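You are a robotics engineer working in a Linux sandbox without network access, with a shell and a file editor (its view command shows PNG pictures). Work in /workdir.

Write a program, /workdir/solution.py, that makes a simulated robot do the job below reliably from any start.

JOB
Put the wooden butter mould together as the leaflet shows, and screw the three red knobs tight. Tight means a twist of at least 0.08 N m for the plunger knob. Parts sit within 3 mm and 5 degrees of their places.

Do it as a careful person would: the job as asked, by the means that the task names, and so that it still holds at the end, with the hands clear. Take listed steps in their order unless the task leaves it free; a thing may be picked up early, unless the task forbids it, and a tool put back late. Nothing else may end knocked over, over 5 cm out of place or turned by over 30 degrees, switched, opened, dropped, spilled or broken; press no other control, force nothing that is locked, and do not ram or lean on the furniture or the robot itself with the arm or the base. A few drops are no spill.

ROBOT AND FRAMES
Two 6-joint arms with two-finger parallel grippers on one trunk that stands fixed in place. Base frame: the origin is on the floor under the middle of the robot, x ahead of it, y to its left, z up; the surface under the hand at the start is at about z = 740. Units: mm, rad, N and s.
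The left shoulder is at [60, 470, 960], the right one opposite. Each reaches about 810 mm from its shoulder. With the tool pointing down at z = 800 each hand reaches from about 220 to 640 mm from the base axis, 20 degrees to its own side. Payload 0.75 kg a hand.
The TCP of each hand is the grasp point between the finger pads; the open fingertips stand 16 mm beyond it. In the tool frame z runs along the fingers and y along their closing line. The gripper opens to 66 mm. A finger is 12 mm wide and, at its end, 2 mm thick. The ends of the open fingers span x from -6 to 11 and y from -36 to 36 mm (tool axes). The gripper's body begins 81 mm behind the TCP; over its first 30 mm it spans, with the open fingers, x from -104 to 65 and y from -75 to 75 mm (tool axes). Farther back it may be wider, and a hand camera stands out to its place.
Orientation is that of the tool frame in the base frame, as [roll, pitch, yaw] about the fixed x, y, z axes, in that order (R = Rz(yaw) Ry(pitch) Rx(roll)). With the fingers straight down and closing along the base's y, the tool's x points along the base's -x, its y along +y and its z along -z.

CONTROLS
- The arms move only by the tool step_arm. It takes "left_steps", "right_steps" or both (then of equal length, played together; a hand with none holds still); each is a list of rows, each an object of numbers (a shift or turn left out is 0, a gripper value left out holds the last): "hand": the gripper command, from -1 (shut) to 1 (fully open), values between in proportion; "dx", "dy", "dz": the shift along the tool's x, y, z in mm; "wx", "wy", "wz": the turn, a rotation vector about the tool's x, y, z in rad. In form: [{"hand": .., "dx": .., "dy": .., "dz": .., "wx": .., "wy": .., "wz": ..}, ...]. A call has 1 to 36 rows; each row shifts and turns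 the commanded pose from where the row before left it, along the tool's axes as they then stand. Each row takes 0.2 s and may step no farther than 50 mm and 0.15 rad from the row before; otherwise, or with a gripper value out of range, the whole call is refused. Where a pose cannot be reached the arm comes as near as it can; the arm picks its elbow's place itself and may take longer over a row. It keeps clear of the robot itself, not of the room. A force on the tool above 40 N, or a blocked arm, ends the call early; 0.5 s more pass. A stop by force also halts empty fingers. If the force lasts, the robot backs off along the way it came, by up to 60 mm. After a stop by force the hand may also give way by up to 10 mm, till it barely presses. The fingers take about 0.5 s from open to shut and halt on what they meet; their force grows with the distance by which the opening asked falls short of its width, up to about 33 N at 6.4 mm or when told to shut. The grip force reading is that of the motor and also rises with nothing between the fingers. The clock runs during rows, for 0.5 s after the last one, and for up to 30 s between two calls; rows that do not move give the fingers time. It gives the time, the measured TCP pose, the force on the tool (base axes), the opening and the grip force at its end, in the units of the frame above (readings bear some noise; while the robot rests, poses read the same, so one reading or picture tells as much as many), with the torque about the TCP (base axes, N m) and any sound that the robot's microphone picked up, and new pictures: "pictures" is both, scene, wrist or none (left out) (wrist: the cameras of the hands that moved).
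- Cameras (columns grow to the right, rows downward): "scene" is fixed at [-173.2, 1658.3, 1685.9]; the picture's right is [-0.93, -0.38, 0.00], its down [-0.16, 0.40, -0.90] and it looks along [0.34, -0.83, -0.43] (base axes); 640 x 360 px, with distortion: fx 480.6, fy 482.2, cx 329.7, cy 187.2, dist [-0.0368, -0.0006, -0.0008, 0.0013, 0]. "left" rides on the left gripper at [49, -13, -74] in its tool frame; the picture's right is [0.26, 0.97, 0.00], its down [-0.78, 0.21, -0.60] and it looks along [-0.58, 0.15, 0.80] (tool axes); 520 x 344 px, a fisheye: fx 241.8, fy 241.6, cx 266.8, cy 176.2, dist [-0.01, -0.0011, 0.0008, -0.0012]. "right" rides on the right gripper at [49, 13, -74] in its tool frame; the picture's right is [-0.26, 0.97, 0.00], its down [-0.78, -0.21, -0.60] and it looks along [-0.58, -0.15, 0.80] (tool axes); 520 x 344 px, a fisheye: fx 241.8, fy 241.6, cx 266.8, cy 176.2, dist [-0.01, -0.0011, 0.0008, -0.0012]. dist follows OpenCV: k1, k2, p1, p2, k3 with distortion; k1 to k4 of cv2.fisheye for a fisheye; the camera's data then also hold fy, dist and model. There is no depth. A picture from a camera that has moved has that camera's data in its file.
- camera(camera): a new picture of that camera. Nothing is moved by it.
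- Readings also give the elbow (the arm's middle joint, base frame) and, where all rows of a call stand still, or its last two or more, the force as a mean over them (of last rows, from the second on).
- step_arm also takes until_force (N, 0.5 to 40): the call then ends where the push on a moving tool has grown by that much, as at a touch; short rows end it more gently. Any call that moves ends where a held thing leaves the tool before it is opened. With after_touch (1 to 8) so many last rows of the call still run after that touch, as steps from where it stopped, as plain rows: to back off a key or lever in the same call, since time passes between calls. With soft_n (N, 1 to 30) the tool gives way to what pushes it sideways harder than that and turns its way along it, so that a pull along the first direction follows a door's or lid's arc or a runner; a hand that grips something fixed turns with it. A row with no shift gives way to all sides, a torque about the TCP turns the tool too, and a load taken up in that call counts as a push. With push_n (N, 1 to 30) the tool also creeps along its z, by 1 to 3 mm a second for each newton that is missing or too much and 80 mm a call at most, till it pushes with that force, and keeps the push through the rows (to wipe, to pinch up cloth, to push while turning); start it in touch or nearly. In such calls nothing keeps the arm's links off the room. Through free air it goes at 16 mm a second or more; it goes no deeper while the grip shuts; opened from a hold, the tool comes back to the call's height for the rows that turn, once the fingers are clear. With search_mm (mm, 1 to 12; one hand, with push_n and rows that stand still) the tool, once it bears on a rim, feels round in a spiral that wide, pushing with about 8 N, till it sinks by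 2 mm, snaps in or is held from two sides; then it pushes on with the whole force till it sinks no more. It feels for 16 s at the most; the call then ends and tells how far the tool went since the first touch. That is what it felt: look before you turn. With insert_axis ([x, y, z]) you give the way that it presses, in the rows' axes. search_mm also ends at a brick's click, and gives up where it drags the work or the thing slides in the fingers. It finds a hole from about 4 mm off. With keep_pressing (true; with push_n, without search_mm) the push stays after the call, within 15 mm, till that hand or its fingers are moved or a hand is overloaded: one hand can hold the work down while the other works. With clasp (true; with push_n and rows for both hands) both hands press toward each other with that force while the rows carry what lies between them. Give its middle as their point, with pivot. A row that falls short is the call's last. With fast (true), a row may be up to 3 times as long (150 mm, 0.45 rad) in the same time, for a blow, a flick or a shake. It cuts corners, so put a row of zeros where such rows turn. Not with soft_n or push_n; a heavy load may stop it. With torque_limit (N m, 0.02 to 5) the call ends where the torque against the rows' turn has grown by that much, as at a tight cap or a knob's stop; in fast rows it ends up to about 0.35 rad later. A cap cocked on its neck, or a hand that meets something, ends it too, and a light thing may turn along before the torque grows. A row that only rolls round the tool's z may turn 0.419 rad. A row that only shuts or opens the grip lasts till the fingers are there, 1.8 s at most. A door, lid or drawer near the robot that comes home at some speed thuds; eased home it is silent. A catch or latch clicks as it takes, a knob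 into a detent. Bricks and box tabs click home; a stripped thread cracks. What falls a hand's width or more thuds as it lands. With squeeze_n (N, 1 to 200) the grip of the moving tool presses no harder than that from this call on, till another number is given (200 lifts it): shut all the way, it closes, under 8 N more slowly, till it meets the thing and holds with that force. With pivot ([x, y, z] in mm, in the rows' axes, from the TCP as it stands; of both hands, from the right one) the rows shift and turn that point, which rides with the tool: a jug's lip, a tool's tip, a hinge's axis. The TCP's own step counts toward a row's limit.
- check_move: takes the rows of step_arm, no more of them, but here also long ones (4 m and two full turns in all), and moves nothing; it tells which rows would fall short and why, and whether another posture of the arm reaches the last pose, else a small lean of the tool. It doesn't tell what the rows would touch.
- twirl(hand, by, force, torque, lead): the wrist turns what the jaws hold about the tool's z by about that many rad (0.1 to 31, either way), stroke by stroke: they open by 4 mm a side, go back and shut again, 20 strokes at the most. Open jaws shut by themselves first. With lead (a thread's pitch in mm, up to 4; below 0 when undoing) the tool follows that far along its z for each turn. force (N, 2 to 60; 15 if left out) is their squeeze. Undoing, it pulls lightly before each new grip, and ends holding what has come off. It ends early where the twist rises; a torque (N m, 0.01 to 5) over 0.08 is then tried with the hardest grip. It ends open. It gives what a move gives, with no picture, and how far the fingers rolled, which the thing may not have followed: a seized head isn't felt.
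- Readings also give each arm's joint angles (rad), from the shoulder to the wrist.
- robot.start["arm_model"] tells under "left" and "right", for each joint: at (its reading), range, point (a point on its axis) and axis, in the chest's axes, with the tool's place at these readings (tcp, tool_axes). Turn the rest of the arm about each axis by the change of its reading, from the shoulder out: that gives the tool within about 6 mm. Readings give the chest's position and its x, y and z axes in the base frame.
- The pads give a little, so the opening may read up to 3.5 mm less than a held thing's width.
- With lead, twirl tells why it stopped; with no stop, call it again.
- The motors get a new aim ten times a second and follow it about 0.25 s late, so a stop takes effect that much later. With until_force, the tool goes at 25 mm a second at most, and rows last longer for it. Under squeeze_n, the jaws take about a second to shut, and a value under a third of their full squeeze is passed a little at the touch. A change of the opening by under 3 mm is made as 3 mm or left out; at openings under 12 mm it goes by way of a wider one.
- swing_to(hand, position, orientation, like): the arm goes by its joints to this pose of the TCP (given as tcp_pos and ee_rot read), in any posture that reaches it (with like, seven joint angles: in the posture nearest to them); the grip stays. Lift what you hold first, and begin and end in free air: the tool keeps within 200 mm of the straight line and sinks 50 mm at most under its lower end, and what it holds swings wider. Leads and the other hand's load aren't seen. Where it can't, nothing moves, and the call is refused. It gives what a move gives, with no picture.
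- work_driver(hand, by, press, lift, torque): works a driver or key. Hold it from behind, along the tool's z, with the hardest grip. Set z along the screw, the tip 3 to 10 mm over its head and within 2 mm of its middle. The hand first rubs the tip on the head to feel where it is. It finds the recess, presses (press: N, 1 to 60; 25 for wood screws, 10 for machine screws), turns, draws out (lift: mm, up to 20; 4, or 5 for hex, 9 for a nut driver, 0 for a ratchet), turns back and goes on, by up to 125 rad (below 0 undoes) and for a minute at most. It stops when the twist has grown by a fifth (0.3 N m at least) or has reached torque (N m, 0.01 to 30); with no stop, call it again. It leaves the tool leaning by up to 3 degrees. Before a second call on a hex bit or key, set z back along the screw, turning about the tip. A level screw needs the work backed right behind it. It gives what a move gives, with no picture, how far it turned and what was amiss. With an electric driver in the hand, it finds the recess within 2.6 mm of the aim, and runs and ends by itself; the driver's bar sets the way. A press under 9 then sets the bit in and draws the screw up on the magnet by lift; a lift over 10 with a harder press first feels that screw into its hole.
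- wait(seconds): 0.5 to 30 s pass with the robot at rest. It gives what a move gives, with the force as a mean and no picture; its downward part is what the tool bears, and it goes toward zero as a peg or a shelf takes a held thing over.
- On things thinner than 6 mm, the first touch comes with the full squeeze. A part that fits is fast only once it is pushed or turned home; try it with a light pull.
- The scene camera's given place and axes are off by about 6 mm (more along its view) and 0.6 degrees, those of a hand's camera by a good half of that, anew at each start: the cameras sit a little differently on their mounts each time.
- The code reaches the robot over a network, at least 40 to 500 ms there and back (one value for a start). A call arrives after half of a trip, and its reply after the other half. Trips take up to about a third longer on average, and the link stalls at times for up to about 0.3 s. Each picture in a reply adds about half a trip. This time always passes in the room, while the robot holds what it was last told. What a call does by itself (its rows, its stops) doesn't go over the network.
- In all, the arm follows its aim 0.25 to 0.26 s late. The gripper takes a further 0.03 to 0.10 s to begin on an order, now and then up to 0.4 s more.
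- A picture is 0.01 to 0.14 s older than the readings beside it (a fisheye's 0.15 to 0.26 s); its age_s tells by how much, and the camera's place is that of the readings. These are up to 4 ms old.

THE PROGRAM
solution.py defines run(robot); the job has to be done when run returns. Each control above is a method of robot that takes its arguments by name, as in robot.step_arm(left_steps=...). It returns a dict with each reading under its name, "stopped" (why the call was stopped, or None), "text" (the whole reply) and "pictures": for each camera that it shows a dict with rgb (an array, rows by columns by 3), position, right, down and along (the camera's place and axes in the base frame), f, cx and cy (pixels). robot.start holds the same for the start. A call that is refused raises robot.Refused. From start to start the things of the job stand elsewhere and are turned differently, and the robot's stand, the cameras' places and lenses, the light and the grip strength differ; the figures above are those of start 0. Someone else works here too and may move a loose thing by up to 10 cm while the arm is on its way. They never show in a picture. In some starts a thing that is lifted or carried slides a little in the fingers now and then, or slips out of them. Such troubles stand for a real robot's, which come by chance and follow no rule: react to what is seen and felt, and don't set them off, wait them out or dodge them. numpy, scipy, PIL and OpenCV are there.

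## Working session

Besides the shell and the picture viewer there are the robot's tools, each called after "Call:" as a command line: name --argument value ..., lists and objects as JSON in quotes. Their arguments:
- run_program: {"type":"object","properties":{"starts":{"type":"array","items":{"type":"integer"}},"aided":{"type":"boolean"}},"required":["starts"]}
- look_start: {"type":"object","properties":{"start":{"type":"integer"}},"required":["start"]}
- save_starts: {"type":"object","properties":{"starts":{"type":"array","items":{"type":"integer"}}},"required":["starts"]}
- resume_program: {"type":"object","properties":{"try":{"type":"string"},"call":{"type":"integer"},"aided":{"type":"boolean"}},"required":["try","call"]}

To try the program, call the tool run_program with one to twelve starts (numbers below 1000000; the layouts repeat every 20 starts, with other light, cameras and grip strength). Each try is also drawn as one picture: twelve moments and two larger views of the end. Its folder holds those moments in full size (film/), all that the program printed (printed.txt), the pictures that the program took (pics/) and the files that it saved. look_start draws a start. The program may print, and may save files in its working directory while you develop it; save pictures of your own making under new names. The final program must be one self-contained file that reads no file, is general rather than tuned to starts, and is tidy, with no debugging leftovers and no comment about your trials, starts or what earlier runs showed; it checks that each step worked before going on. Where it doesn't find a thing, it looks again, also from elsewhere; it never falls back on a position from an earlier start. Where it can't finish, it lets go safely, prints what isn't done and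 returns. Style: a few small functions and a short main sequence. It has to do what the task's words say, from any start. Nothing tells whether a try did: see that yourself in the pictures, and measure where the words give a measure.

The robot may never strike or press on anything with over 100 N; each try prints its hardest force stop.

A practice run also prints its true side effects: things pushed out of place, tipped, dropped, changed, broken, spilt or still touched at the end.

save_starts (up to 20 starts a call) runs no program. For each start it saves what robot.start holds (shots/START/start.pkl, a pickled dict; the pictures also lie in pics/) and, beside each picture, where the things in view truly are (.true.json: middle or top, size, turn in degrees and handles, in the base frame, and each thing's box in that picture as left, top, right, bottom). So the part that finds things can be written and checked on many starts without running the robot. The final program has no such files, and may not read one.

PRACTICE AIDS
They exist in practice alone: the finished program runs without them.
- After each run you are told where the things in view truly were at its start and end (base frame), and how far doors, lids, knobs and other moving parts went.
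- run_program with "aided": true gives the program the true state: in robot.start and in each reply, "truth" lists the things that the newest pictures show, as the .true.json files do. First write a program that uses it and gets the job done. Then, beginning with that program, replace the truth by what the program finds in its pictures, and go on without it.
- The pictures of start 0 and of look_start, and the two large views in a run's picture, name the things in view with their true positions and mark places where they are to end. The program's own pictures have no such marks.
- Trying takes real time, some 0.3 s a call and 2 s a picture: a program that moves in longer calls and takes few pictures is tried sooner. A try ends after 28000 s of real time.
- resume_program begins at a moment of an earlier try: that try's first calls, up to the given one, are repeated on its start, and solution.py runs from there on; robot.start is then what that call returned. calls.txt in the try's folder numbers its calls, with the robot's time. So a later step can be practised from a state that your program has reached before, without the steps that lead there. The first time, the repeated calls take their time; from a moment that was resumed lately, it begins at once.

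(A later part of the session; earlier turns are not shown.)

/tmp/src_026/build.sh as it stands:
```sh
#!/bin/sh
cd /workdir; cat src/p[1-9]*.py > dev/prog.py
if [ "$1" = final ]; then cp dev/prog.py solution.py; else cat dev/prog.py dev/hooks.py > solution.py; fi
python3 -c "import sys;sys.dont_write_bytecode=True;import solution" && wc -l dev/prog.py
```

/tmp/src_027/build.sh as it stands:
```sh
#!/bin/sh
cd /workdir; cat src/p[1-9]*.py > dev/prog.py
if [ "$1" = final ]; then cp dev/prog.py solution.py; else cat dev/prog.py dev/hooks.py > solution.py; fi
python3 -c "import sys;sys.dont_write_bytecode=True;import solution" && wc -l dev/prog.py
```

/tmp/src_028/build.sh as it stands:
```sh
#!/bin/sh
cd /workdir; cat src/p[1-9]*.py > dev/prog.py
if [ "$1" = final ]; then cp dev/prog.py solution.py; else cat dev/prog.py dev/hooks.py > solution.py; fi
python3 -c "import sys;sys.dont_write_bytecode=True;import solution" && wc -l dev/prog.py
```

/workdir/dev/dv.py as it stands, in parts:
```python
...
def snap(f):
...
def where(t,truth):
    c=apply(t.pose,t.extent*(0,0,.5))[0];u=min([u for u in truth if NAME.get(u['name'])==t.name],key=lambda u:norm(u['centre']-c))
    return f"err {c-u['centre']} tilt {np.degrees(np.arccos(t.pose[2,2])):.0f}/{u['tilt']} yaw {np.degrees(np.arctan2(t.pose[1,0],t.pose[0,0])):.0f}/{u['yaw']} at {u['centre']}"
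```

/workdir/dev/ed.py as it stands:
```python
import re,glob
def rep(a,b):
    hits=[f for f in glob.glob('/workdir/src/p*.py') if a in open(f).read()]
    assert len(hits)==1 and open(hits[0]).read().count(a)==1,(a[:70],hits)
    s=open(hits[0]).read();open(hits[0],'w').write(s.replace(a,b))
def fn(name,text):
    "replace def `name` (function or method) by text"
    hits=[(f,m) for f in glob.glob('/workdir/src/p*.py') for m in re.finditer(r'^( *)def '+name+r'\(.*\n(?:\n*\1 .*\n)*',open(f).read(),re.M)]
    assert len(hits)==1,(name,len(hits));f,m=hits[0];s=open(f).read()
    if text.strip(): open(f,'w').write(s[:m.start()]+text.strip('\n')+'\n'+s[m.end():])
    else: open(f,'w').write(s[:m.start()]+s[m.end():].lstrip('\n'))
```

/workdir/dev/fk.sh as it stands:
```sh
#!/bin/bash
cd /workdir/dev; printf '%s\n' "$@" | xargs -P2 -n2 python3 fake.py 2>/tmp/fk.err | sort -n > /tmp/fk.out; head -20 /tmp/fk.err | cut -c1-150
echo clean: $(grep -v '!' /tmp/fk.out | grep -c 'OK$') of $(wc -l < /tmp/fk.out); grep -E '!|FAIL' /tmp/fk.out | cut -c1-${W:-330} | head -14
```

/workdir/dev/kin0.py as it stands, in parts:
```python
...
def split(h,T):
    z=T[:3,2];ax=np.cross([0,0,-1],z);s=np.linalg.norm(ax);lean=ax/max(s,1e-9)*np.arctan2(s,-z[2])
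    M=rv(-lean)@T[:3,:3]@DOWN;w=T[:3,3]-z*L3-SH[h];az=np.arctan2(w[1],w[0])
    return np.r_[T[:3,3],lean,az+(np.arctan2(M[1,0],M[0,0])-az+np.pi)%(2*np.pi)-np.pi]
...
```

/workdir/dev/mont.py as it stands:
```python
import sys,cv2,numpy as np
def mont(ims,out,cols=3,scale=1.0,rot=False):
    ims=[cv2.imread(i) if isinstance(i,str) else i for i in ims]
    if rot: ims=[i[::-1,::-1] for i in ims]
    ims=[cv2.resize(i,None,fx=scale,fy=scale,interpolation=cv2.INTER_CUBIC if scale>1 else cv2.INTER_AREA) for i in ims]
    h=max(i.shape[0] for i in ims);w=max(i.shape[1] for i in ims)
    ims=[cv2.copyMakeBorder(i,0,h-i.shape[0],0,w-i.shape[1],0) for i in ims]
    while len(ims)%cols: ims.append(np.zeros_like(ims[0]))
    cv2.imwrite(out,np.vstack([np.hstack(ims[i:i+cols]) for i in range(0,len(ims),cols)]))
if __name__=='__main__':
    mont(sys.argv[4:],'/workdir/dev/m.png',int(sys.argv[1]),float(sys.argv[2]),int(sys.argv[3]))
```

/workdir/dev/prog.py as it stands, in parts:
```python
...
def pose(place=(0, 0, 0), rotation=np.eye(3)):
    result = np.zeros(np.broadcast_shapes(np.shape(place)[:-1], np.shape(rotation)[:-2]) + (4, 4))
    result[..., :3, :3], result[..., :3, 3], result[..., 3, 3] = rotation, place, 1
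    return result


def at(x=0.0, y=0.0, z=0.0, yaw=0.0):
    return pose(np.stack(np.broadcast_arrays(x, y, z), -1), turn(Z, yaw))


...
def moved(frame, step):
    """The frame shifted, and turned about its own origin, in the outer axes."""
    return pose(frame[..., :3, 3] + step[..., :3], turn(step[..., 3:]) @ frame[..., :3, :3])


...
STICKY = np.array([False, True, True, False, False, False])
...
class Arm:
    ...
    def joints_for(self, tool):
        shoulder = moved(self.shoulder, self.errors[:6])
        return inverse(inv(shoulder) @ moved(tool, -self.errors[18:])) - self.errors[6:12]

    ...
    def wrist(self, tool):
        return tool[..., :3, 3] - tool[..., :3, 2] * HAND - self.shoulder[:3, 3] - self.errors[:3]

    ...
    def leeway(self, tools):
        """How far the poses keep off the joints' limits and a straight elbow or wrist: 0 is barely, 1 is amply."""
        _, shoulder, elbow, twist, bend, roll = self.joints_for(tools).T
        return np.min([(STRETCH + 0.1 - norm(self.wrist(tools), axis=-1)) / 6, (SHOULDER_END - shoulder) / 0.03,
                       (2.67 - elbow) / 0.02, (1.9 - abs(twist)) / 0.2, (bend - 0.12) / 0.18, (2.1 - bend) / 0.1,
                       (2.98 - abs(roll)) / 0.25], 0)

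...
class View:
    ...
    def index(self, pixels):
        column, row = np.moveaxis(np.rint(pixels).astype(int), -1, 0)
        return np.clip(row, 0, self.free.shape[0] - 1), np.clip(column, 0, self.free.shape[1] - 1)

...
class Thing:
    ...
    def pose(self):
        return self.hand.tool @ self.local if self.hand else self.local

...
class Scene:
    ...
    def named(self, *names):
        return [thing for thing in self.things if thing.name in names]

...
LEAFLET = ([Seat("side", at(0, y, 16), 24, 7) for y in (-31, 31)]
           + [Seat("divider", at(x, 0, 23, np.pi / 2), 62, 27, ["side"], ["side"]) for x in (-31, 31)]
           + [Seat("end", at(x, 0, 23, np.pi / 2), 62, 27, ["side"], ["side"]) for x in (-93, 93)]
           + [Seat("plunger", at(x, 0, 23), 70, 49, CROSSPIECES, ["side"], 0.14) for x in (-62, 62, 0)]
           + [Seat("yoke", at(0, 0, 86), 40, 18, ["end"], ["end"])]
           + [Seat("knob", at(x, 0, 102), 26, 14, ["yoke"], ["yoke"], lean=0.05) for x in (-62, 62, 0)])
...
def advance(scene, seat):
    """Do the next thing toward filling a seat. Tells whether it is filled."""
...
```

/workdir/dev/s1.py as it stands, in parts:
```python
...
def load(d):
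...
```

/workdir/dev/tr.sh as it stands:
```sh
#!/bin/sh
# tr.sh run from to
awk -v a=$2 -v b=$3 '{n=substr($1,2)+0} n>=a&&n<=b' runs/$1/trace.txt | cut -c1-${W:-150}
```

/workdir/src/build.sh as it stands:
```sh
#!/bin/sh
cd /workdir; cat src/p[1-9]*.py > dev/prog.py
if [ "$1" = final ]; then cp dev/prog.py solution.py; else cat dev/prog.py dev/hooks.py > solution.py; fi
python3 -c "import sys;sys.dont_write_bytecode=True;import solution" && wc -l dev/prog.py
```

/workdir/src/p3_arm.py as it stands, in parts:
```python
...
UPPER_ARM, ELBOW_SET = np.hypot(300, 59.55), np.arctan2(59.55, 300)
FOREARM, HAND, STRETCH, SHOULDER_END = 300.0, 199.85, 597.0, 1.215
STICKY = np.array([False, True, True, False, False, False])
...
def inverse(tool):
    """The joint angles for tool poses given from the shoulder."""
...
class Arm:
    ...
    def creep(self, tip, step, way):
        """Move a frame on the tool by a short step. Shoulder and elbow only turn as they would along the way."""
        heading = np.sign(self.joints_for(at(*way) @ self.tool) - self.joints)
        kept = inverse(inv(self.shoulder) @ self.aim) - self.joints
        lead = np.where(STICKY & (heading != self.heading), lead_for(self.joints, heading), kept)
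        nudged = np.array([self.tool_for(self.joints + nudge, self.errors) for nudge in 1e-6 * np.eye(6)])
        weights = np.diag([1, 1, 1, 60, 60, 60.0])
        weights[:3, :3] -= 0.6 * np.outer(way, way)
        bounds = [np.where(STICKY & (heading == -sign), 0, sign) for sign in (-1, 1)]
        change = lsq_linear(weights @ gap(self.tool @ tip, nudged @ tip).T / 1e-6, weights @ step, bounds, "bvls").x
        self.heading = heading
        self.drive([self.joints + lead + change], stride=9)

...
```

View /workdir/dev/m.png

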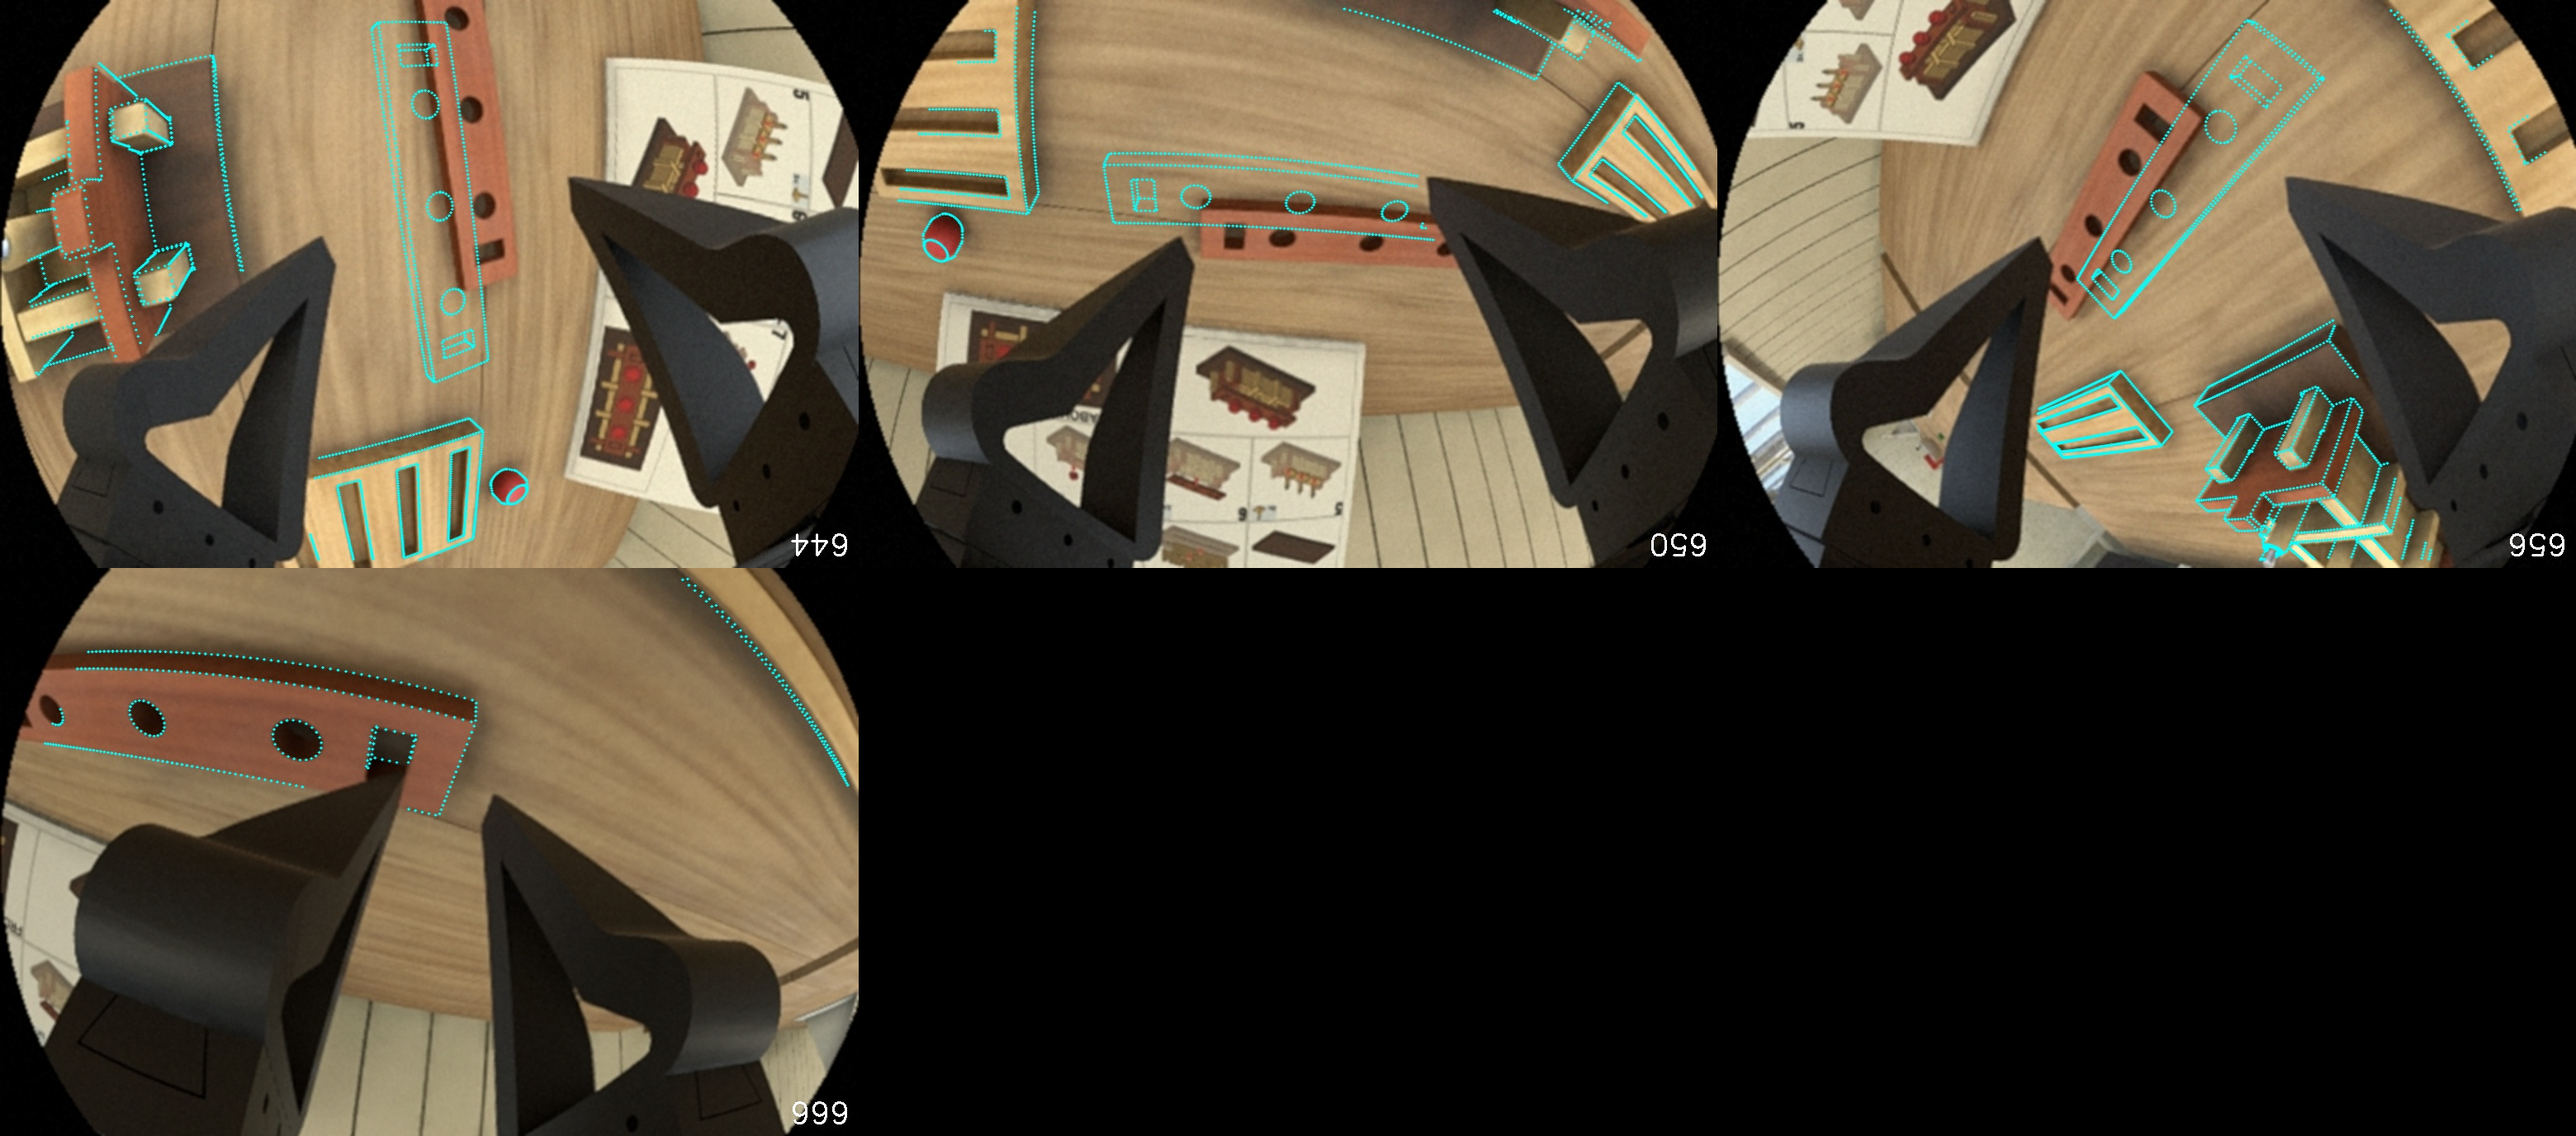

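```bash
cd /workdir; dev/tr.sh 031_start51 540 560 | grep -v sits | head -24; echo ...; dev/tr.sh 031_start51 590 592; dev/tr.sh 031_start51 626 630; echo; dev/tr.sh 031_start51 666 698 | awk 'NR<8||NR%4==0'; dev/tr.sh 031_start51 725 730
```

```text
[540 t658]        l [-0.09  0.11 12.12  1.1   0.4  -0.33] Fz 2.0 lead [ 3. -7. -4. -2. -2.  4.]
[541 t658]        l [ 0.02 -0.34  5.99  1.02  0.38 -0.41] Fz 2.8 lead [ 3. -6. -2. -2. -3.  2.]
[542 t659]        l [ 0.32 -0.37  0.06  1.05  0.35 -0.38] Fz 2.8 lead [ 3. -8.  1. -3. -5.  4.]
[542 t659]   eased 0.1 in 16 Fz 2.8 [ 0.32 -0.37  0.06  1.05  0.35 -0.38]
[542 t659] release plunger
[546 t664]   look left ['plunger']
[546 t664]      m base True [0.65 0.6  0.97 0.21 0.33] [-0.11 -0.08  0.   -0.    0.    0.07]
[546 t664]      m side True [0.71 0.64 0.99 4.35 0.15] [ 0.36  0.69  0.   -0.   -0.   -0.23]
[546 t664]      m side True [0.65 0.58 0.98 0.12 0.15] [ 0.05 -0.05  0.   -0.   -0.   -0.18]
[546 t664]      m divider True [0.74 0.74 0.98 1.92 0.15] [ 0.52  0.36  0.    0.    0.   -0.69]
[546 t664]      m divider True [0.74 0.72 0.99 0.66 0.15] [ 0.3  -0.14  0.    0.   -0.   -0.36]
[546 t664]      m end True [0.69 0.59 0.98 0.29 0.15] [-0.2   0.2   0.    0.    0.   -0.31]
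[546 t664]      m end True [0.69 0.63 0.99 1.4  0.15] [ 0.75 -0.29 -0.   -0.   -0.   -0.63]
[546 t664]      m plunger True [0.64 0.51 0.87 0.5  0.15] [-0.01 -0.54  0.    0.    0.   -0.12]
[546 t664]      m plunger True [0.69 0.66 0.85 1.67 0.15] [ 0.8   0.69  0.    0.   -0.   -0.02]
[546 t664]      m plunger True [0.64 0.6  0.82 1.14 0.15] [-0.44  0.59  0.45 -0.39  0.29  0.07]
[546 t664] advance plunger
[546 t664] advance yoke
[546 t664] take ('yoke', 'left', array([596.65, -38.84, 740.  ]), 'tilt', 30, 'goal', array([572.65, 225.16, 740.  ]))
[553 t680]   look left []
[553 t680]      m yoke True [0.73 0.68 0.99 4.66 0.33] [ 0.97 -0.02  0.   -0.    0.    0.02]
[554 t681]        l [-17.36  -4.52  33.55   0.25   0.13   0.38] Fz 1.7 lead [  4. -10.  -9.  -0.  -8.   4.]
[555 t682]        l [-15.47  -2.54  27.66   0.31   0.34   0.49] Fz 2.6 lead [  4. -12.  -2.   3. -15.   1.]
[556 t682]        l [-13.09  -1.42  20.8    0.41   0.41   0.57] Fz 1.3 lead [  4. -10.  -8.   2. -14.   4.]
...
[590 t711]        l [-8.52 -3.09 24.59  0.97  1.85  1.77] Fz 6.2 lead [ 3. 21. -7.  9. -7. -5.]
[591 t712]        l [-6.55 -4.81 33.17  1.33  0.67  1.6 ] Fz 7.1 lead [  0.  25.   7.  12. -11.   0.]
[592 t712]        l [-11.22  -3.2   27.9    2.82   1.67   0.75] Fz 6.2 lead [-1. 21.  1.  6.  2. -2.]
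[626 t742]        l [-12.04  -3.6   24.12   2.14   2.38   0.48] Fz 6.8 lead [  1.  23. -11.   4.   0.   1.]
[627 t742]        l [-8.16 -4.34 25.46  1.13  1.34  1.46] Fz 7.9 lead [ 2. 21. -7.  8. -6. -3.]
[628 t743]        l [-9.37 -3.81 26.35  1.59  1.8   0.98] Fz 6.0 lead [ 2. 23. -6.  6. -1.  4.]
[629 t744]        l [-8.86 -1.68 25.37  2.79  1.05  1.04] Fz 6.2 lead [-1. 19. -7.  4.  3.  3.]
[630 t745]        l [-9.3  -6.58 34.33  1.24  1.73  0.9 ] Fz 8.7 lead [  3.  26.  15.   0. -13.  -3.]
[630 t745]   BLOCKED 34.8 in 77 Fz 8.7 [-9.3  -6.58 34.33  1.24  1.73  0.9 ]

[666 t813]   look left []
[666 t813]      m yoke True [0.73 0.71 0.99 1.17 0.33] [ 1.43  1.03  0.   -0.    0.   -0.01]
[667 t814]        l [-13.95  -4.09  33.     0.13   0.52   0.23] Fz 1.1 lead [  0.  -6. -18.   2.   2.   3.]
[668 t815]        l [-11.79  -1.9   32.39   0.22   0.56   0.2 ] Fz 2.1 lead [  1.  -6. -18.   2.  -0.   3.]
[669 t816]        l [-8.76 -2.9  25.94  0.16  0.54  0.13] Fz 1.6 lead [  2. -13.  -1.   4.  -7.  -0.]
[670 t816]        l [-6.27 -1.11 22.31 -0.03  0.35  0.25] Fz 2.3 lead [ 1. -8. -4.  4. -7.  2.]
[671 t817]        l [-6.11  0.11 15.37  0.06  0.52  0.23] Fz 1.3 lead [ 1. -4. -9.  5. -8. -0.]
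[672 t818]        l [-5.68 -0.21  8.43  0.2   0.67  0.11] Fz 3.0 lead [  1.  -3. -21.   4.  -0.   1.]
[676 t821]        l [-0.98 -1.61  6.64 -0.01  0.48  0.18] Fz 1.3 lead [ 2. -9. -2.  4.  3.  1.]
[680 t825]        l [ 1.59  0.81 14.48  0.51  0.87  0.81] Fz 5.6 lead [-5. 16. -7.  2. -2. -3.]
[684 t828]        l [-6.49  0.49  6.08  2.21  1.65  0.44] Fz 4.6 lead [ -1.  23. -28.   3.  16.  -4.]
[688 t831]        l [-2.02  1.57 15.32  2.19  1.03  0.51] Fz 7.3 lead [-2. 26. -5.  2. -5. -3.]
[692 t835]        l [-3.38 -0.7  13.51  1.6   1.43  0.09] Fz 6.9 lead [-1. 26. -9. -2. -0.  7.]
[696 t838]        l [-1.38 -2.1  15.77  1.07  0.87  0.55] Fz 6.7 lead [ -1.  26. -10.   1.   1.  -0.]
[725 t895]   look left []
[725 t895]      m yoke True [0.73 0.7  0.99 0.91 0.33] [ 1.35  0.16  0.   -0.   -0.    0.12]
[726 t896]        l [-12.1   -3.9   35.54   0.22   0.14   0.06] Fz 0.4 lead [  1.  -7. -12.  -0.  -1.   3.]
[727 t897]        l [-11.12  -1.68  29.01   0.21   0.49   0.21] Fz 2.0 lead [ 1. -8. -9.  4. -7.  2.]
[728 t898]        l [-8.87 -1.11 20.77  0.3   0.52  0.04] Fz 2.9 lead [  2.  -8. -16.   3.  -2.   1.]
[729 t899]        l [-4.33 -1.9  15.64  0.03  0.27 -0.04] Fz 1.7 lead [  2.  -8. -11.   4.   2.   1.]
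[730 t900]        l [-3.93  0.2  11.87  0.2   0.5   0.13] Fz 2.5 lead [ 1. -8. -9.  4. -3.  1.]
```

```bash
cd /workdir; dev/tr.sh 031_start51 557 580 | cut -c1-120;  dev/tr.sh 031_start51 673 684 | cut -c1-120; sed -n '575,577p' runs/031_start51/calls.txt | cut -c1-300; ls runs/031_start51 | grep snap_0[56]
```

```text
[557 t683]        l [-8.03 -2.78 15.58  0.2   0.23  0.34] Fz 1.8 lead [  5. -13.  -1.   3. -11.   1.]
[558 t684]        l [-5.57 -0.9  14.02  0.07  0.1   0.43] Fz 3.1 lead [  4.  -8.  -1.   3. -13.   1.]
[559 t685]        l [-6.   -1.25  8.6  -0.03  0.17  0.22] Fz 1.5 lead [ 4. -9. -5.  5. -7. -1.]
[560 t686]        l [-4.78  1.07  4.86  0.04  0.3   0.49] Fz 2.2 lead [  3.  -8. -15.   3.  -3.   7.]
[561 t686]        l [-1.55  0.1   6.47  0.09  0.11  0.42] Fz 3.3 lead [  1.  -9. -10.   1.  -4.   3.]
[562 t687]        l [-1.31 -0.06  5.57  0.09  0.11  0.44] Fz 2.2 lead [ -2. -11.  -5.   2.  -2.  -0.]
[563 t688]        l [-2.03  0.46  3.3   0.15  0.25  0.47] Fz 2.3 lead [ -2.  -8. -10.   3.  -2.  -1.]
[564 t689]        l [-1.77  0.08  1.23 -0.    0.21  0.61] Fz 3.9 lead [ -2.  -2. -23.   1.   5.   7.]
[565 t690]        l [ 0.8  -2.17  7.92 -0.42 -0.35  0.54] Fz 5.4 lead [  0.  13. -28.  -1.   7.   9.]
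[566 t690]        l [-1.72 -1.22  6.58  0.09  0.16  0.64] Fz 4.0 lead [ -1.  14. -30.   0.  12.   3.]
[567 t691]        l [-1.23 -1.27  8.73  0.09  0.1   0.82] Fz 5.0 lead [ -2.  14. -23.  -0.  11.   2.]
[568 t692]        l [-4.   -1.66  7.69  0.52  0.43  0.75] Fz 4.0 lead [  0.  14. -25.  -4.  11.  13.]
[569 t693]        l [-3.28 -3.53 12.33  0.72  0.49 -0.32] Fz 5.9 lead [  4.  16. -13.  -1.   1.   1.]
[570 t694]        l [-3.72 -1.99 11.68  0.76  0.88  0.01] Fz 5.3 lead [  2.  16. -13.   3.   5.   0.]
[571 t695]        l [-6.14 -0.22  4.94  1.06  1.46  0.13] Fz 4.1 lead [  2.  12. -25.   6.  13.   2.]
[572 t696]        l [-0.59 -1.77 19.    0.51  0.69  0.15] Fz 4.2 lead [  1.  18. -26.   3.  10.   0.]
[573 t696]        l [-3.78 -2.67 23.32  0.76  0.97  0.91] Fz 6.8 lead [ -1.  21. -16.   5.   3.  -2.]
[574 t697]        l [-5.26 -3.29 27.17  1.06  1.19  1.08] Fz 6.2 lead [-3. 21. -2.  4. -1.  1.]
[575 t698]        l [-11.61  -3.21  21.17   2.1    2.18   0.71] Fz 4.5 lead [ -2.  19. -14.   1.   9.   6.]
[576 t699]        l [-8.54 -6.18 25.04  1.3   1.26  0.51] Fz 6.3 lead [ 4. 21. -9.  5. -2. -3.]
[577 t700]        l [-7.69 -4.39 32.04  1.39  1.36  1.28] Fz 6.2 lead [ 2. 25.  7.  5. -7. -5.]
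[578 t701]        l [-11.94   0.02  24.88   2.65   2.6    1.39] Fz 6.3 lead [-2. 21. -4.  3.  1.  3.]
[579 t702]        l [-11.2   -4.8   30.09   1.81   1.91   1.18] Fz 6.9 lead [ -0.  25.   3.   7. -11.  -5.]
[580 t703]        l [-12.95  -3.59  23.77   2.1    2.4    1.22] Fz 6.3 lead [-2. 19. -4. 12. -1. -9.]
[673 t819]        l [-2.61 -0.13  8.09  0.19  0.62  0.13] Fz 2.9 lead [  0.  -6. -18.   3.   1.   1.]
[674 t820]        l [-1.44 -1.27  6.26  0.06  0.57  0.18] Fz 2.0 lead [  1. -13.  -5.   5.  -4.   0.]
[675 t820]        l [-0.98 -1.61  6.64 -0.01  0.48  0.18] Fz 2.2 lead [  2. -10.  -2.   5.  -5.   1.]
[676 t821]        l [-0.98 -1.61  6.64 -0.01  0.48  0.18] Fz 1.3 lead [ 2. -9. -2.  4.  3.  1.]
[677 t822]        l [-2.6   0.03  3.7   0.39  0.83  0.16] Fz 2.1 lead [  3.  -9. -11.   2.  10.   2.]
[678 t823]        l [-1.75  1.24  2.33  0.61  1.    0.19] Fz 2.5 lead [  2.  -3. -22.   0.  10.   2.]
[679 t824]        l [ 2.54 -0.41  9.94  0.16  0.38  0.26] Fz 4.6 lead [  0.  14. -24.   1.   9.   1.]
[680 t825]        l [ 1.59  0.81 14.48  0.51  0.87  0.81] Fz 5.6 lead [-5. 16. -7.  2. -2. -3.]
[681 t826]        l [-3.71 -3.82 12.86  0.87  1.3   0.29] Fz 6.3 lead [-1. 22. -9.  0.  2.  4.]
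[682 t826]        l [-4.29 -1.74 11.11  1.11  1.62  0.43] Fz 5.5 lead [  1.  24. -14.  -1.   6.   7.]
[683 t827]        l [-0.69 -1.57 18.67  1.29  0.72  0.51] Fz 7.1 lead [-2. 28.  2.  7. -9. -6.]
[684 t828]        l [-6.49  0.49  6.08  2.21  1.65  0.44] Fz 4.6 lead [ -1.  23. -28.   3.  16.  -4.]
575 698.1 s step_arm
576 698.9 s step_arm
577 699.9 s step_arm
snap_0546_adv.pkl
snap_0656_adv.pkl
snap_0656_id_yoke.pkl
```

```bash
cd /workdir/dev; cat > j1.py <<'E'
from dv import *
import prog
for f in sys.argv[1:]:
    s,k,tr=snap(f);y=s.named('yoke')[0];a=s.arms[0]
    def tk(sc,m):
        tool=m.thing.pose@m.grip;print(m.arm.name,m.arm.errors[3:12]*1e3,'sd',np.sqrt(np.diag(s.covariance)[s.rows[m.arm]][7])*1e3,'joints',m.arm.joints_for(tool)*1e3,m.arm.leeway(tool));raise SystemError
    prog.take=tk
    try: advance(s,LEAFLET[k])
    except SystemError: pass
E
python3 j1.py ../runs/031_start51/snap_0{546,656}_adv.pkl; cat > j2.py <<'E'
from dv import *
for d in sorted(glob.glob('../runs/03[01]_*')):
    f=sorted(glob.glob(d+'/snap_*_adv.pkl'))
    if f: s=snap(f[-1])[0];print(d[-7:],np.round([a.errors[7]*1e3 for a in s.arms]),end='; ')
E
python3 j2.py; cd ..; echo; grep -c -E 'lead \[ *-?[0-9]+\. +(1[6-9]|2[0-9])\. ' runs/0{27,28,30,31}_*/trace.txt | grep -v ':0' | tr '\n' ' '
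```

```text
left [ 2.8  -2.61  0.36  1.92 -1.92  5.1  16.01 40.68 23.81] sd 2.9981141619442626 joints [ -784.11  1202.85   630.65   468.95   987.96 -1153.09] 0.40499227950365757
left [ 3.03 -1.87  0.47  1.89 -1.51  6.11 15.98 39.11 24.12] sd 2.9770901849260625 joints [-639.91 1168.56  648.34  260.17 1046.08 -925.61] 1.1057889079319618
start21 [-1. -6.]; start24 [ 2. -1.]; start25 [-12.   1.]; start26 [ 3. -8.]; start28 [-2. -1.]; start34 [-5. -8.]; start35 [5. 2.]; start36 [-2. -7.]; start38 [-5.  5.]; start39 [-2.  4.]; tart903 [-6. -0.]; tart911 [-3. -5.]; start42 [3. 7.]; start44 [-3. -1.]; start45 [-15.  -5.]; start46 [ 5. -1.]; start48 [-1.  2.]; start49 [10. -3.]; start50 [ 4. -8.]; start51 [-1. -2.]; start52 [6. 1.]; tart903 [-11.  -3.]; tart911 [-4. -0.]; 
runs/028_start24/trace.txt:2 runs/028_start31/trace.txt:1 runs/028_start67/trace.txt:1 runs/030_start24/trace.txt:4 runs/031_start51/trace.txt:80 
```

```bash
cd /workdir/dev; cat > j3.py <<'E'
from dv import *
import prog,re
T=open('../runs/031_start51/trace.txt').read().split('\n')
for f,a,b,sh in ('0546',554,582,(0.97,0,0)),('0656',667,690,(1.43,1.03,0)):
    s,k,tr=snap(f'../runs/031_start51/snap_{f}_adv.pkl')
    def tk(sc,m):
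        tool=at(*sh)@m.thing.pose@m.grip
        for l in T:
            if '  l [' in l and a<=int(l[1:].split()[0])<=b:
                g=np.array(re.findall(r'\[([^\]]*)\]',l)[1].split(),float)/[1,1,1,57.3,57.3,57.3];p=moved(tool,g)
                print(l[:5],(m.arm.joints_for(p)*1e3).round()[:3],norm(m.arm.wrist(p)).round(1),l[l.index('Fz'):])
        raise SystemError
    prog.take=tk
    try: advance(s,LEAFLET[k])
    except SystemError: pass
E
python3 j3.py | awk 'NR%2==0' | cut -c1-100
```

```text
[555  [-805. 1109.  725.] 584.7 Fz 2.6 lead [  4. -12.  -2.   3. -15.   1.]
[557  [-796. 1161.  661.] 589.4 Fz 1.8 lead [  5. -13.  -1.   3. -11.   1.]
[559  [-791. 1171.  665.] 589.2 Fz 1.5 lead [ 4. -9. -5.  5. -7. -1.]
[561  [-785. 1194.  626.] 591.8 Fz 3.3 lead [  1.  -9. -10.   1.  -4.   3.]
[563  [-785. 1199.  626.] 591.8 Fz 2.3 lead [ -2.  -8. -10.   3.  -2.  -1.]
[565  [-785. 1203.  605.] 593.2 Fz 5.4 lead [  0.  13. -28.  -1.   7.   9.]
[567  [-787. 1203.  600.] 593.5 Fz 5.0 lead [ -2.  14. -23.  -0.  11.   2.]
[569  [-791. 1201.  590.] 594.1 Fz 5.9 lead [  4.  16. -13.  -1.   1.   1.]
[571  [-789. 1205.  602.] 593.4 Fz 4.1 lead [  2.  12. -25.   6.  13.   2.]
[573  [-791. 1196.  560.] 595.9 Fz 6.8 lead [ -1.  21. -16.   5.   3.  -2.]
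[575  [-801. 1198.  557.] 596.0 Fz 4.5 lead [ -2.  19. -14.   1.   9.   6.]
[577  [-799. 1192.  536.] 597.1 Fz 6.2 lead [ 2. 25.  7.  5. -7. -5.]
[579  [-803. 1192.  540.] 596.9 Fz 6.9 lead [ -0.  25.   3.   7. -11.  -5.]
[581  [-801. 1198.  542.] 596.8 Fz 5.8 lead [ 2. 19.  1.  8. -8. -6.]
[667  [-656. 1071.  729.] 584.4 Fz 1.1 lead [  0.  -6. -18.   2.   2.   3.]
[669  [-649. 1104.  688.] 587.6 Fz 1.6 lead [  2. -13.  -1.   4.  -7.  -0.]
[671  [-642. 1122.  688.] 587.6 Fz 1.3 lead [ 1. -4. -9.  5. -8. -0.]
[673  [-639. 1157.  641.] 591.0 Fz 2.9 lead [  0.  -6. -18.   3.   1.   1.]
[675  [-639. 1171.  618.] 592.5 Fz 2.2 lead [  2. -10.  -2.   5.  -5.   1.]
[677  [-639. 1171.  627.] 591.9 Fz 2.1 lead [  3.  -9. -11.   2.  10.   2.]
[679  [-635. 1184.  582.] 594.7 Fz 4.6 lead [  0.  14. -24.   1.   9.   1.]
[681  [-646. 1185.  567.] 595.6 Fz 6.3 lead [-1. 22. -9.  0.  2.  4.]
[683  [-644. 1182.  556.] 596.2 Fz 7.1 lead [-2. 28.  2.  7. -9. -6.]
[685  [-646. 1182.  570.] 595.4 Fz 7.5 lead [  3.  28. -12.  -1.  -6.  -4.]
[687  [-644. 1184.  563.] 595.8 Fz 5.4 lead [ 2. 26. -5.  4.  4. -2.]
[689  [-644. 1182.  563.] 595.8 Fz 6.8 lead [ 2. 28. -5. -2. -6. -2.]
```

```bash
cd /workdir/dev; cat > j4.py <<'E'
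from dv import *
for f in sorted(glob.glob('../runs/0[123]*/log.pkl')):
    L=pickle.load(open(f,'rb'));q=np.array([[r[h+'_joint angles'][1] for h in('left','right')] for n,k,r in L if 'left_joint angles' in r])
    tx={l[:150] for n,k,r in L for l in r.get('text','').split('\n') if 'joints allow' in l}
    if q.max()>1.16: print(f[8:-8],q.max(0),(q>1.19).sum(),list(tx)[:1])
np.set_printoptions(precision=4);print([j['range'] for j in L[0][2]['arm_model']['left']['joints']] if 'joints' in L[0][2]['arm_model']['left'] else L[0][2]['arm_model']['left'].keys())
E
sed -i 's/^from dv import \*/from dv import *;np.set_printoptions(precision=3)/' j4.py; python3 j4.py | cut -c1-260
```

```text
012_start4 [1.234 0.942] 6 ["right joints allow a turn about the tool's z of: [1.047, -4.887]"]
  File "/workdir/dev/j4.py", line 3, in <module>
    L=pickle.load(open(f,'rb'));q=np.array([[r[h+'_joint angles'][1] for h in('left','right')] for n,k,r in L if 'left_joint angles' in r])
                                                                                                   ^^^^^
ValueError: not enough values to unpack (expected 3, got 2)
```

```bash
cd /workdir/dev; cat > j4.py <<'E'
from dv import *
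np.set_printoptions(precision=3)
for f in sorted(glob.glob('../runs/0[123]*/log.pkl')):
    L=[x[-1] for x in pickle.load(open(f,'rb'))];L=[r for r in L if isinstance(r,dict) and 'left_joint angles' in r];q=np.array([[r[h+'_joint angles'][1] for h in('left','right')] for r in L])
    if q.max()>1.16:
        print(f[8:-8],q.max(0),(q>1.19).sum())
        for i in np.nonzero(q[:,0]>1.16)[0][:10]: print('  ',np.array(L[i]['left_joint angles']),L[i]['left_ft_force'])
print(L[0]['arm_model']['left'])
E
python3 j4.py | cut -c1-600; cat > j5.py <<'E'
"shoulder angle planned at each take, from snapshots"
from dv import *
import prog
class Stop(Exception):pass
for f in sys.argv[1:]:
    s,k,tr=snap(f)
    if LEAFLET[k].kind not in('yoke','knob'):continue
    def tk(sc,m):
        q=m.arm.joints_for(m.thing.pose@m.grip)
        if q[1]>1.13: print(f[8:-8],m.thing.name,m.arm.name,(q[:3]*1e3).round(),flush=True)
        raise Stop
    def sd(*a): raise Stop
    prog.take=tk;prog.screw_down=sd
    try: advance(s,LEAFLET[k])
    except (Stop,Mishap,Unfinished): pass
E
ls ../runs/03[01]_start??/snap_*adv.pkl | xargs -P2 -n40 python3 j5.py 2>&1 | sort | head -30
```

```text
012_start4 [1.234 0.942] 6
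   [0.728 1.169 0.    0.476 0.005 1.642 0.098] [-11.9, 10.7, 0.4]
   [0.726 1.162 0.    0.494 0.01  1.63  0.096] [7.6, -7.3, 9.8]
   [0.726 1.171 0.    0.476 0.01  1.63  0.094] [-0.8, -1.7, 6.3]
   [ 0.991  1.168  0.     0.218 -0.068  1.681  0.115] [-1.7, 2.4, 1.6]
   [ 0.991  1.171  0.     0.215 -0.068  1.667  0.117] [-1.3, 1.4, 1.3]
   [ 0.991  1.182  0.     0.208 -0.073  1.66   0.115] [-1.0, 0.6, 2.4]
   [ 0.991  1.183  0.     0.206 -0.073  1.66   0.124] [-0.6, 0.4, 0.9]
   [ 0.991  1.203  0.     0.209 -0.068  1.658  0.117] [0.5, -0.7, 0.3]
   [ 0.991  1.196  0.     0.227 -0.066  1.627  0.119] [-2.1, 2.4, 0.2]
   [ 0.991  1.199  0.     0.213 -0.068  1.639  0.119] [-1.9, 0.9, 2.1]
{'at': [1.05453, 0.29287, 0.0, 1.19607, 0.00052, 1.66644, 1.054], 'range': [[-3.05433, 3.05433], [-1.81514, 1.22173], [0.0, 0.0], [0.03491, 3.10669], [-3.05433, 3.05433], [-1.8326, 2.19911], [-3.05433, 3.05433]], 'point': [[60.0, 470.0, -48.0], [60.0, 470.0, 0.0], [60.0, 470.0, 0.0], [130.9, 345.1, 270.0], [229.3, 171.7, 286.4], [278.5, 85.1, 294.6], [277.8, 86.3, 189.8]], 'axis': [[0.0, 0.0, -1.0], [0.8696, 0.4937, 0.0], [0.0, 0.0, 0.0], [0.8696, 0.4937, 0.0], [-0.4921, 0.8667, -0.0818], [0.8697, 0.4937, -0.0006], [0.0073, -0.0116, 0.9999]], 'slides': [False, False, False, False, False, False
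030_start21/snap_0614 yoke left [-645. 1163.  664.]
030_start21/snap_0831 knob right [ 190. 1160.  635.]
030_start21/snap_0990 knob right [ 500. 1205.  851.]
030_start25/snap_0681 yoke left [-639. 1161.  646.]
030_start26/snap_0616 yoke right [ 527. 1168.  686.]
030_start28/snap_0724 yoke left [-680. 1153.  681.]
030_start28/snap_1058 knob left [-663. 1173.  816.]
030_start34/snap_0943 knob right [ 516. 1177.  665.]
030_start34/snap_1162 knob right [ 387. 1148.  826.]
030_start35/snap_0691 yoke left [-471. 1150.  740.]
030_start36/snap_0637 yoke left [-497. 1169.  652.]
030_start38/snap_0656 yoke left [-408. 1148.  676.]
031_start44/snap_1074 knob right [ 262. 1149.  661.]
031_start45/snap_0693 yoke left [-638. 1158.  650.]
031_start46/snap_0579 yoke right [ 527. 1178.  659.]
031_start48/snap_0740 yoke left [-679. 1155.  677.]
031_start48/snap_1074 knob left [-744. 1162.  839.]
031_start49/snap_0638 yoke left [-515. 1168.  676.]
031_start49/snap_1047 knob right [ 497. 1181.  652.]
031_start50/snap_0650 yoke right [ 524. 1148.  722.]
031_start50/snap_1008 knob right [ 117. 1155.  706.]
031_start51/snap_0546 yoke left [-784. 1203.  631.]
031_start51/snap_0656 yoke left [-640. 1169.  648.]
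031_start51/snap_0719 yoke left [-637. 1172.  644.]
031_start51/snap_1158 knob right [ 301. 1149.  679.]
031_start52/snap_0753 yoke left [-506. 1148.  678.]
```

```bash
cd /workdir/src; PYTHONPATH=../dev python3 - <<'E'
from ed import *
rep("199.85, 597.0, 1.215","199.85, 597.0, 1.19")
rep('''        kept = inverse(inv(self.shoulder) @ self.aim) - self.joints
        lead = np.where''','''        if spent := heading[1] > 0 and self.joints[1] > SHOULDER_END - 0.005:
            heading[2] = 1
        kept = inverse(inv(self.shoulder) @ self.aim) - self.joints
        lead = np.where''')
rep('''        change = lsq_linear(''','''        bounds[1][1] = 1e-6 if spent else bounds[1][1]
        change = lsq_linear(''')
E
./build.sh; grep -n -A16 "def creep" p3_arm.py; cd ../dev;  ./fk.sh {0..19} {100..119} 2>&1 | cut -c1-260 | tail -20
```

```text
1814 dev/prog.py
163:    def creep(self, tip, step, way):
164-        """Move a frame on the tool by a short step. Shoulder and elbow only turn as they would along the way."""
165-        heading = np.sign(self.joints_for(at(*way) @ self.tool) - self.joints)
166-        if spent := heading[1] > 0 and self.joints[1] > SHOULDER_END - 0.005:
167-            heading[2] = 1
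168-        kept = inverse(inv(self.shoulder) @ self.aim) - self.joints
169-        lead = np.where(STICKY & (heading != self.heading), lead_for(self.joints, heading), kept)
170-        nudged = np.array([self.tool_for(self.joints + nudge, self.errors) for nudge in 1e-6 * np.eye(6)])
171-        weights = np.diag([1, 1, 1, 60, 60, 60.0])
172-        weights[:3, :3] -= 0.6 * np.outer(way, way)
173-        bounds = [np.where(STICKY & (heading == -sign), 0, sign) for sign in (-1, 1)]
174-        bounds[1][1] = 1e-6 if spent else bounds[1][1]
175-        change = lsq_linear(weights @ gap(self.tool @ tip, nudged @ tip).T / 1e-6, weights @ step, bounds, "bvls").x
176-        self.heading = heading
177-        self.drive([self.joints + lead + change], stride=9)
178-
179-    def rise(self, height):
clean: 40 of 40
```

```bash
cd /workdir/src; PYTHONPATH=../dev python3 - <<'E'
from ed import *
rep('''        if spent := heading[1] > 0 and self.joints[1] > SHOULDER_END - 0.005:
            heading[2] = 1
''','''        if self.joints[1] > SHOULDER_END - 0.005:
            heading[2] = max(heading[1:3])
''')
rep('''        bounds = [np.where(STICKY & (heading == -sign), 0, sign) for sign in (-1, 1)]
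        bounds[1][1] = 1e-6 if spent else bounds[1][1]
''','''        bounds = [np.where(STICKY & (heading == -sign), 0.0, sign) for sign in (-1, 1)]
        bounds[1][1] *= max(1e-6, SHOULDER_END - self.joints[1])
''')
E
./build.sh; cd ..; W=130 dev/tr.sh 031_start44 840 915 | grep -v '  l \[' | grep -v -E 'm (side|divider|end|plunger|base|yoke)' | head -24; W=130 dev/tr.sh 031_start51 1225 1260 | grep -v '  l \[' | grep -v -E 'm (side|divider|end|plunger|base|yoke)' | tail -10
```

```text
1814 dev/prog.py
[848 t1074]   BLOCKED 9.6 in 12 Fz 6.5 [ 0.9   0.43  9.59 -0.53  1.08 -0.15]
[856 t1085]   look right []
[856 t1085]      m knob True [0.63 0.47 0.97 0.93 0.15] [ 0.79  0.08 -0.46 -0.18  2.23  0.05]
[856 t1085]      m knob True [0.64 0.49 0.97 0.6  0.15] [ 0.98  0.21 -2.57 -0.33  2.52  0.21]
[856 t1085]      m knob True [0.64 0.49 0.97 6.81 0.15] [  0.94   0.25 -10.61  -0.43   2.39   0.78]
[856 t1085]      m knob True [ 0.62  0.48  0.97 21.31  0.15] [ -0.56   0.74 -18.3   -1.63   0.89   0.33]
[856 t1085]      m knob True [0.64 0.63 0.98 0.48 0.15] [-0.59 -0.02  0.   -0.   -0.    0.  ]
[865 t1094]   BLOCKED 9.7 in 9 Fz 8.8 [ 0.44  0.69  9.74 -0.72  1.25  0.43]
[873 t1104]   look right []
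[873 t1104]      m knob True [0.64 0.44 0.97 0.55 0.15] [ 0.45  0.11 -0.29 -0.3   2.06  0.13]
[873 t1104]      m knob True [0.64 0.43 0.97 0.7  0.15] [ 0.42  0.3  -2.24 -0.69  2.01  0.26]
[873 t1104]      m knob True [0.63 0.44 0.97 6.27 0.15] [  0.51   0.23 -10.25  -0.5    2.28   0.05]
[873 t1104]      m knob True [ 0.64  0.44  0.97 21.92  0.15] [  0.62   0.36 -19.29  -0.64   2.4    0.38]
[873 t1104]      m knob True [0.69 0.69 0.98 0.36 0.15] [-0.54 -0.02  0.   -0.    0.    0.  ]
[873 t1104] PRINT Trying again: the knob sits askew in the fingers.
[879 t1115]   look right []
[879 t1115]      m knob True [0.67 0.66 0.81 0.47 0.15] [-0.06  0.13  0.05 -0.23 -0.05  0.09]
[879 t1115]      m knob True [0.68 0.6  0.8  1.42 0.15] [-0.27  0.6  -1.81 -1.14 -0.3   0.51]
[879 t1115]      m knob True [0.68 0.59 0.8  7.02 0.15] [-0.36  0.61 -9.71 -1.26 -0.4  -0.1 ]
[879 t1115]      m knob True [ 0.68  0.57  0.8  22.32  0.15] [ -0.54   0.59 -18.55  -1.15  -0.57   0.08]
[883 t1119]   BLOCKED 2.4 in 4 Fz 6.6 [0.87 1.31 2.37 0.04 0.05 0.11]
[883 t1119] release knob
[887 t1125]   look right ['knob']
[887 t1125]      m knob True [0.72 0.71 0.93 0.91 0.33] [-0.67  1.39  0.    0.    0.   -0.01]
[1238 t1572]      m knob True [ 0.66  0.56  0.97 22.05  0.15] [  0.62   0.19 -19.35  -0.18   2.15   0.26]
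[1238 t1572]      m knob True [0.65 0.62 0.76 0.09 0.15] [-0.18  0.01  0.    0.    0.   -0.02]
[1250 t1583]   BLOCKED 9.4 in 12 Fz 8.0 [ 0.56  1.28  9.4  -1.28  0.69  0.11]
[1258 t1593]   look right []
[1258 t1593]      m knob True [0.66 0.61 0.9  0.5  0.15] [ 0.51  0.03 -0.48 -0.17  2.65  0.09]
[1258 t1593]      m knob True [0.65 0.6  0.9  0.54 0.15] [ 0.6   0.06 -2.53 -0.29  2.73  0.24]
[1258 t1593]      m knob True [0.66 0.6  0.91 6.38 0.15] [  0.42   0.06 -10.32  -0.26   2.72  -0.19]
[1258 t1593]      m knob True [ 0.65  0.61  0.91 22.34  0.15] [  0.44   0.04 -19.34  -0.25   2.74  -1.41]
[1258 t1593]      m knob True [0.67 0.66 0.75 0.38 0.15] [-0.31  0.12  0.    0.   -0.    0.02]
[1258 t1593] PRINT Trying again: the knob sits askew in the fingers.
```

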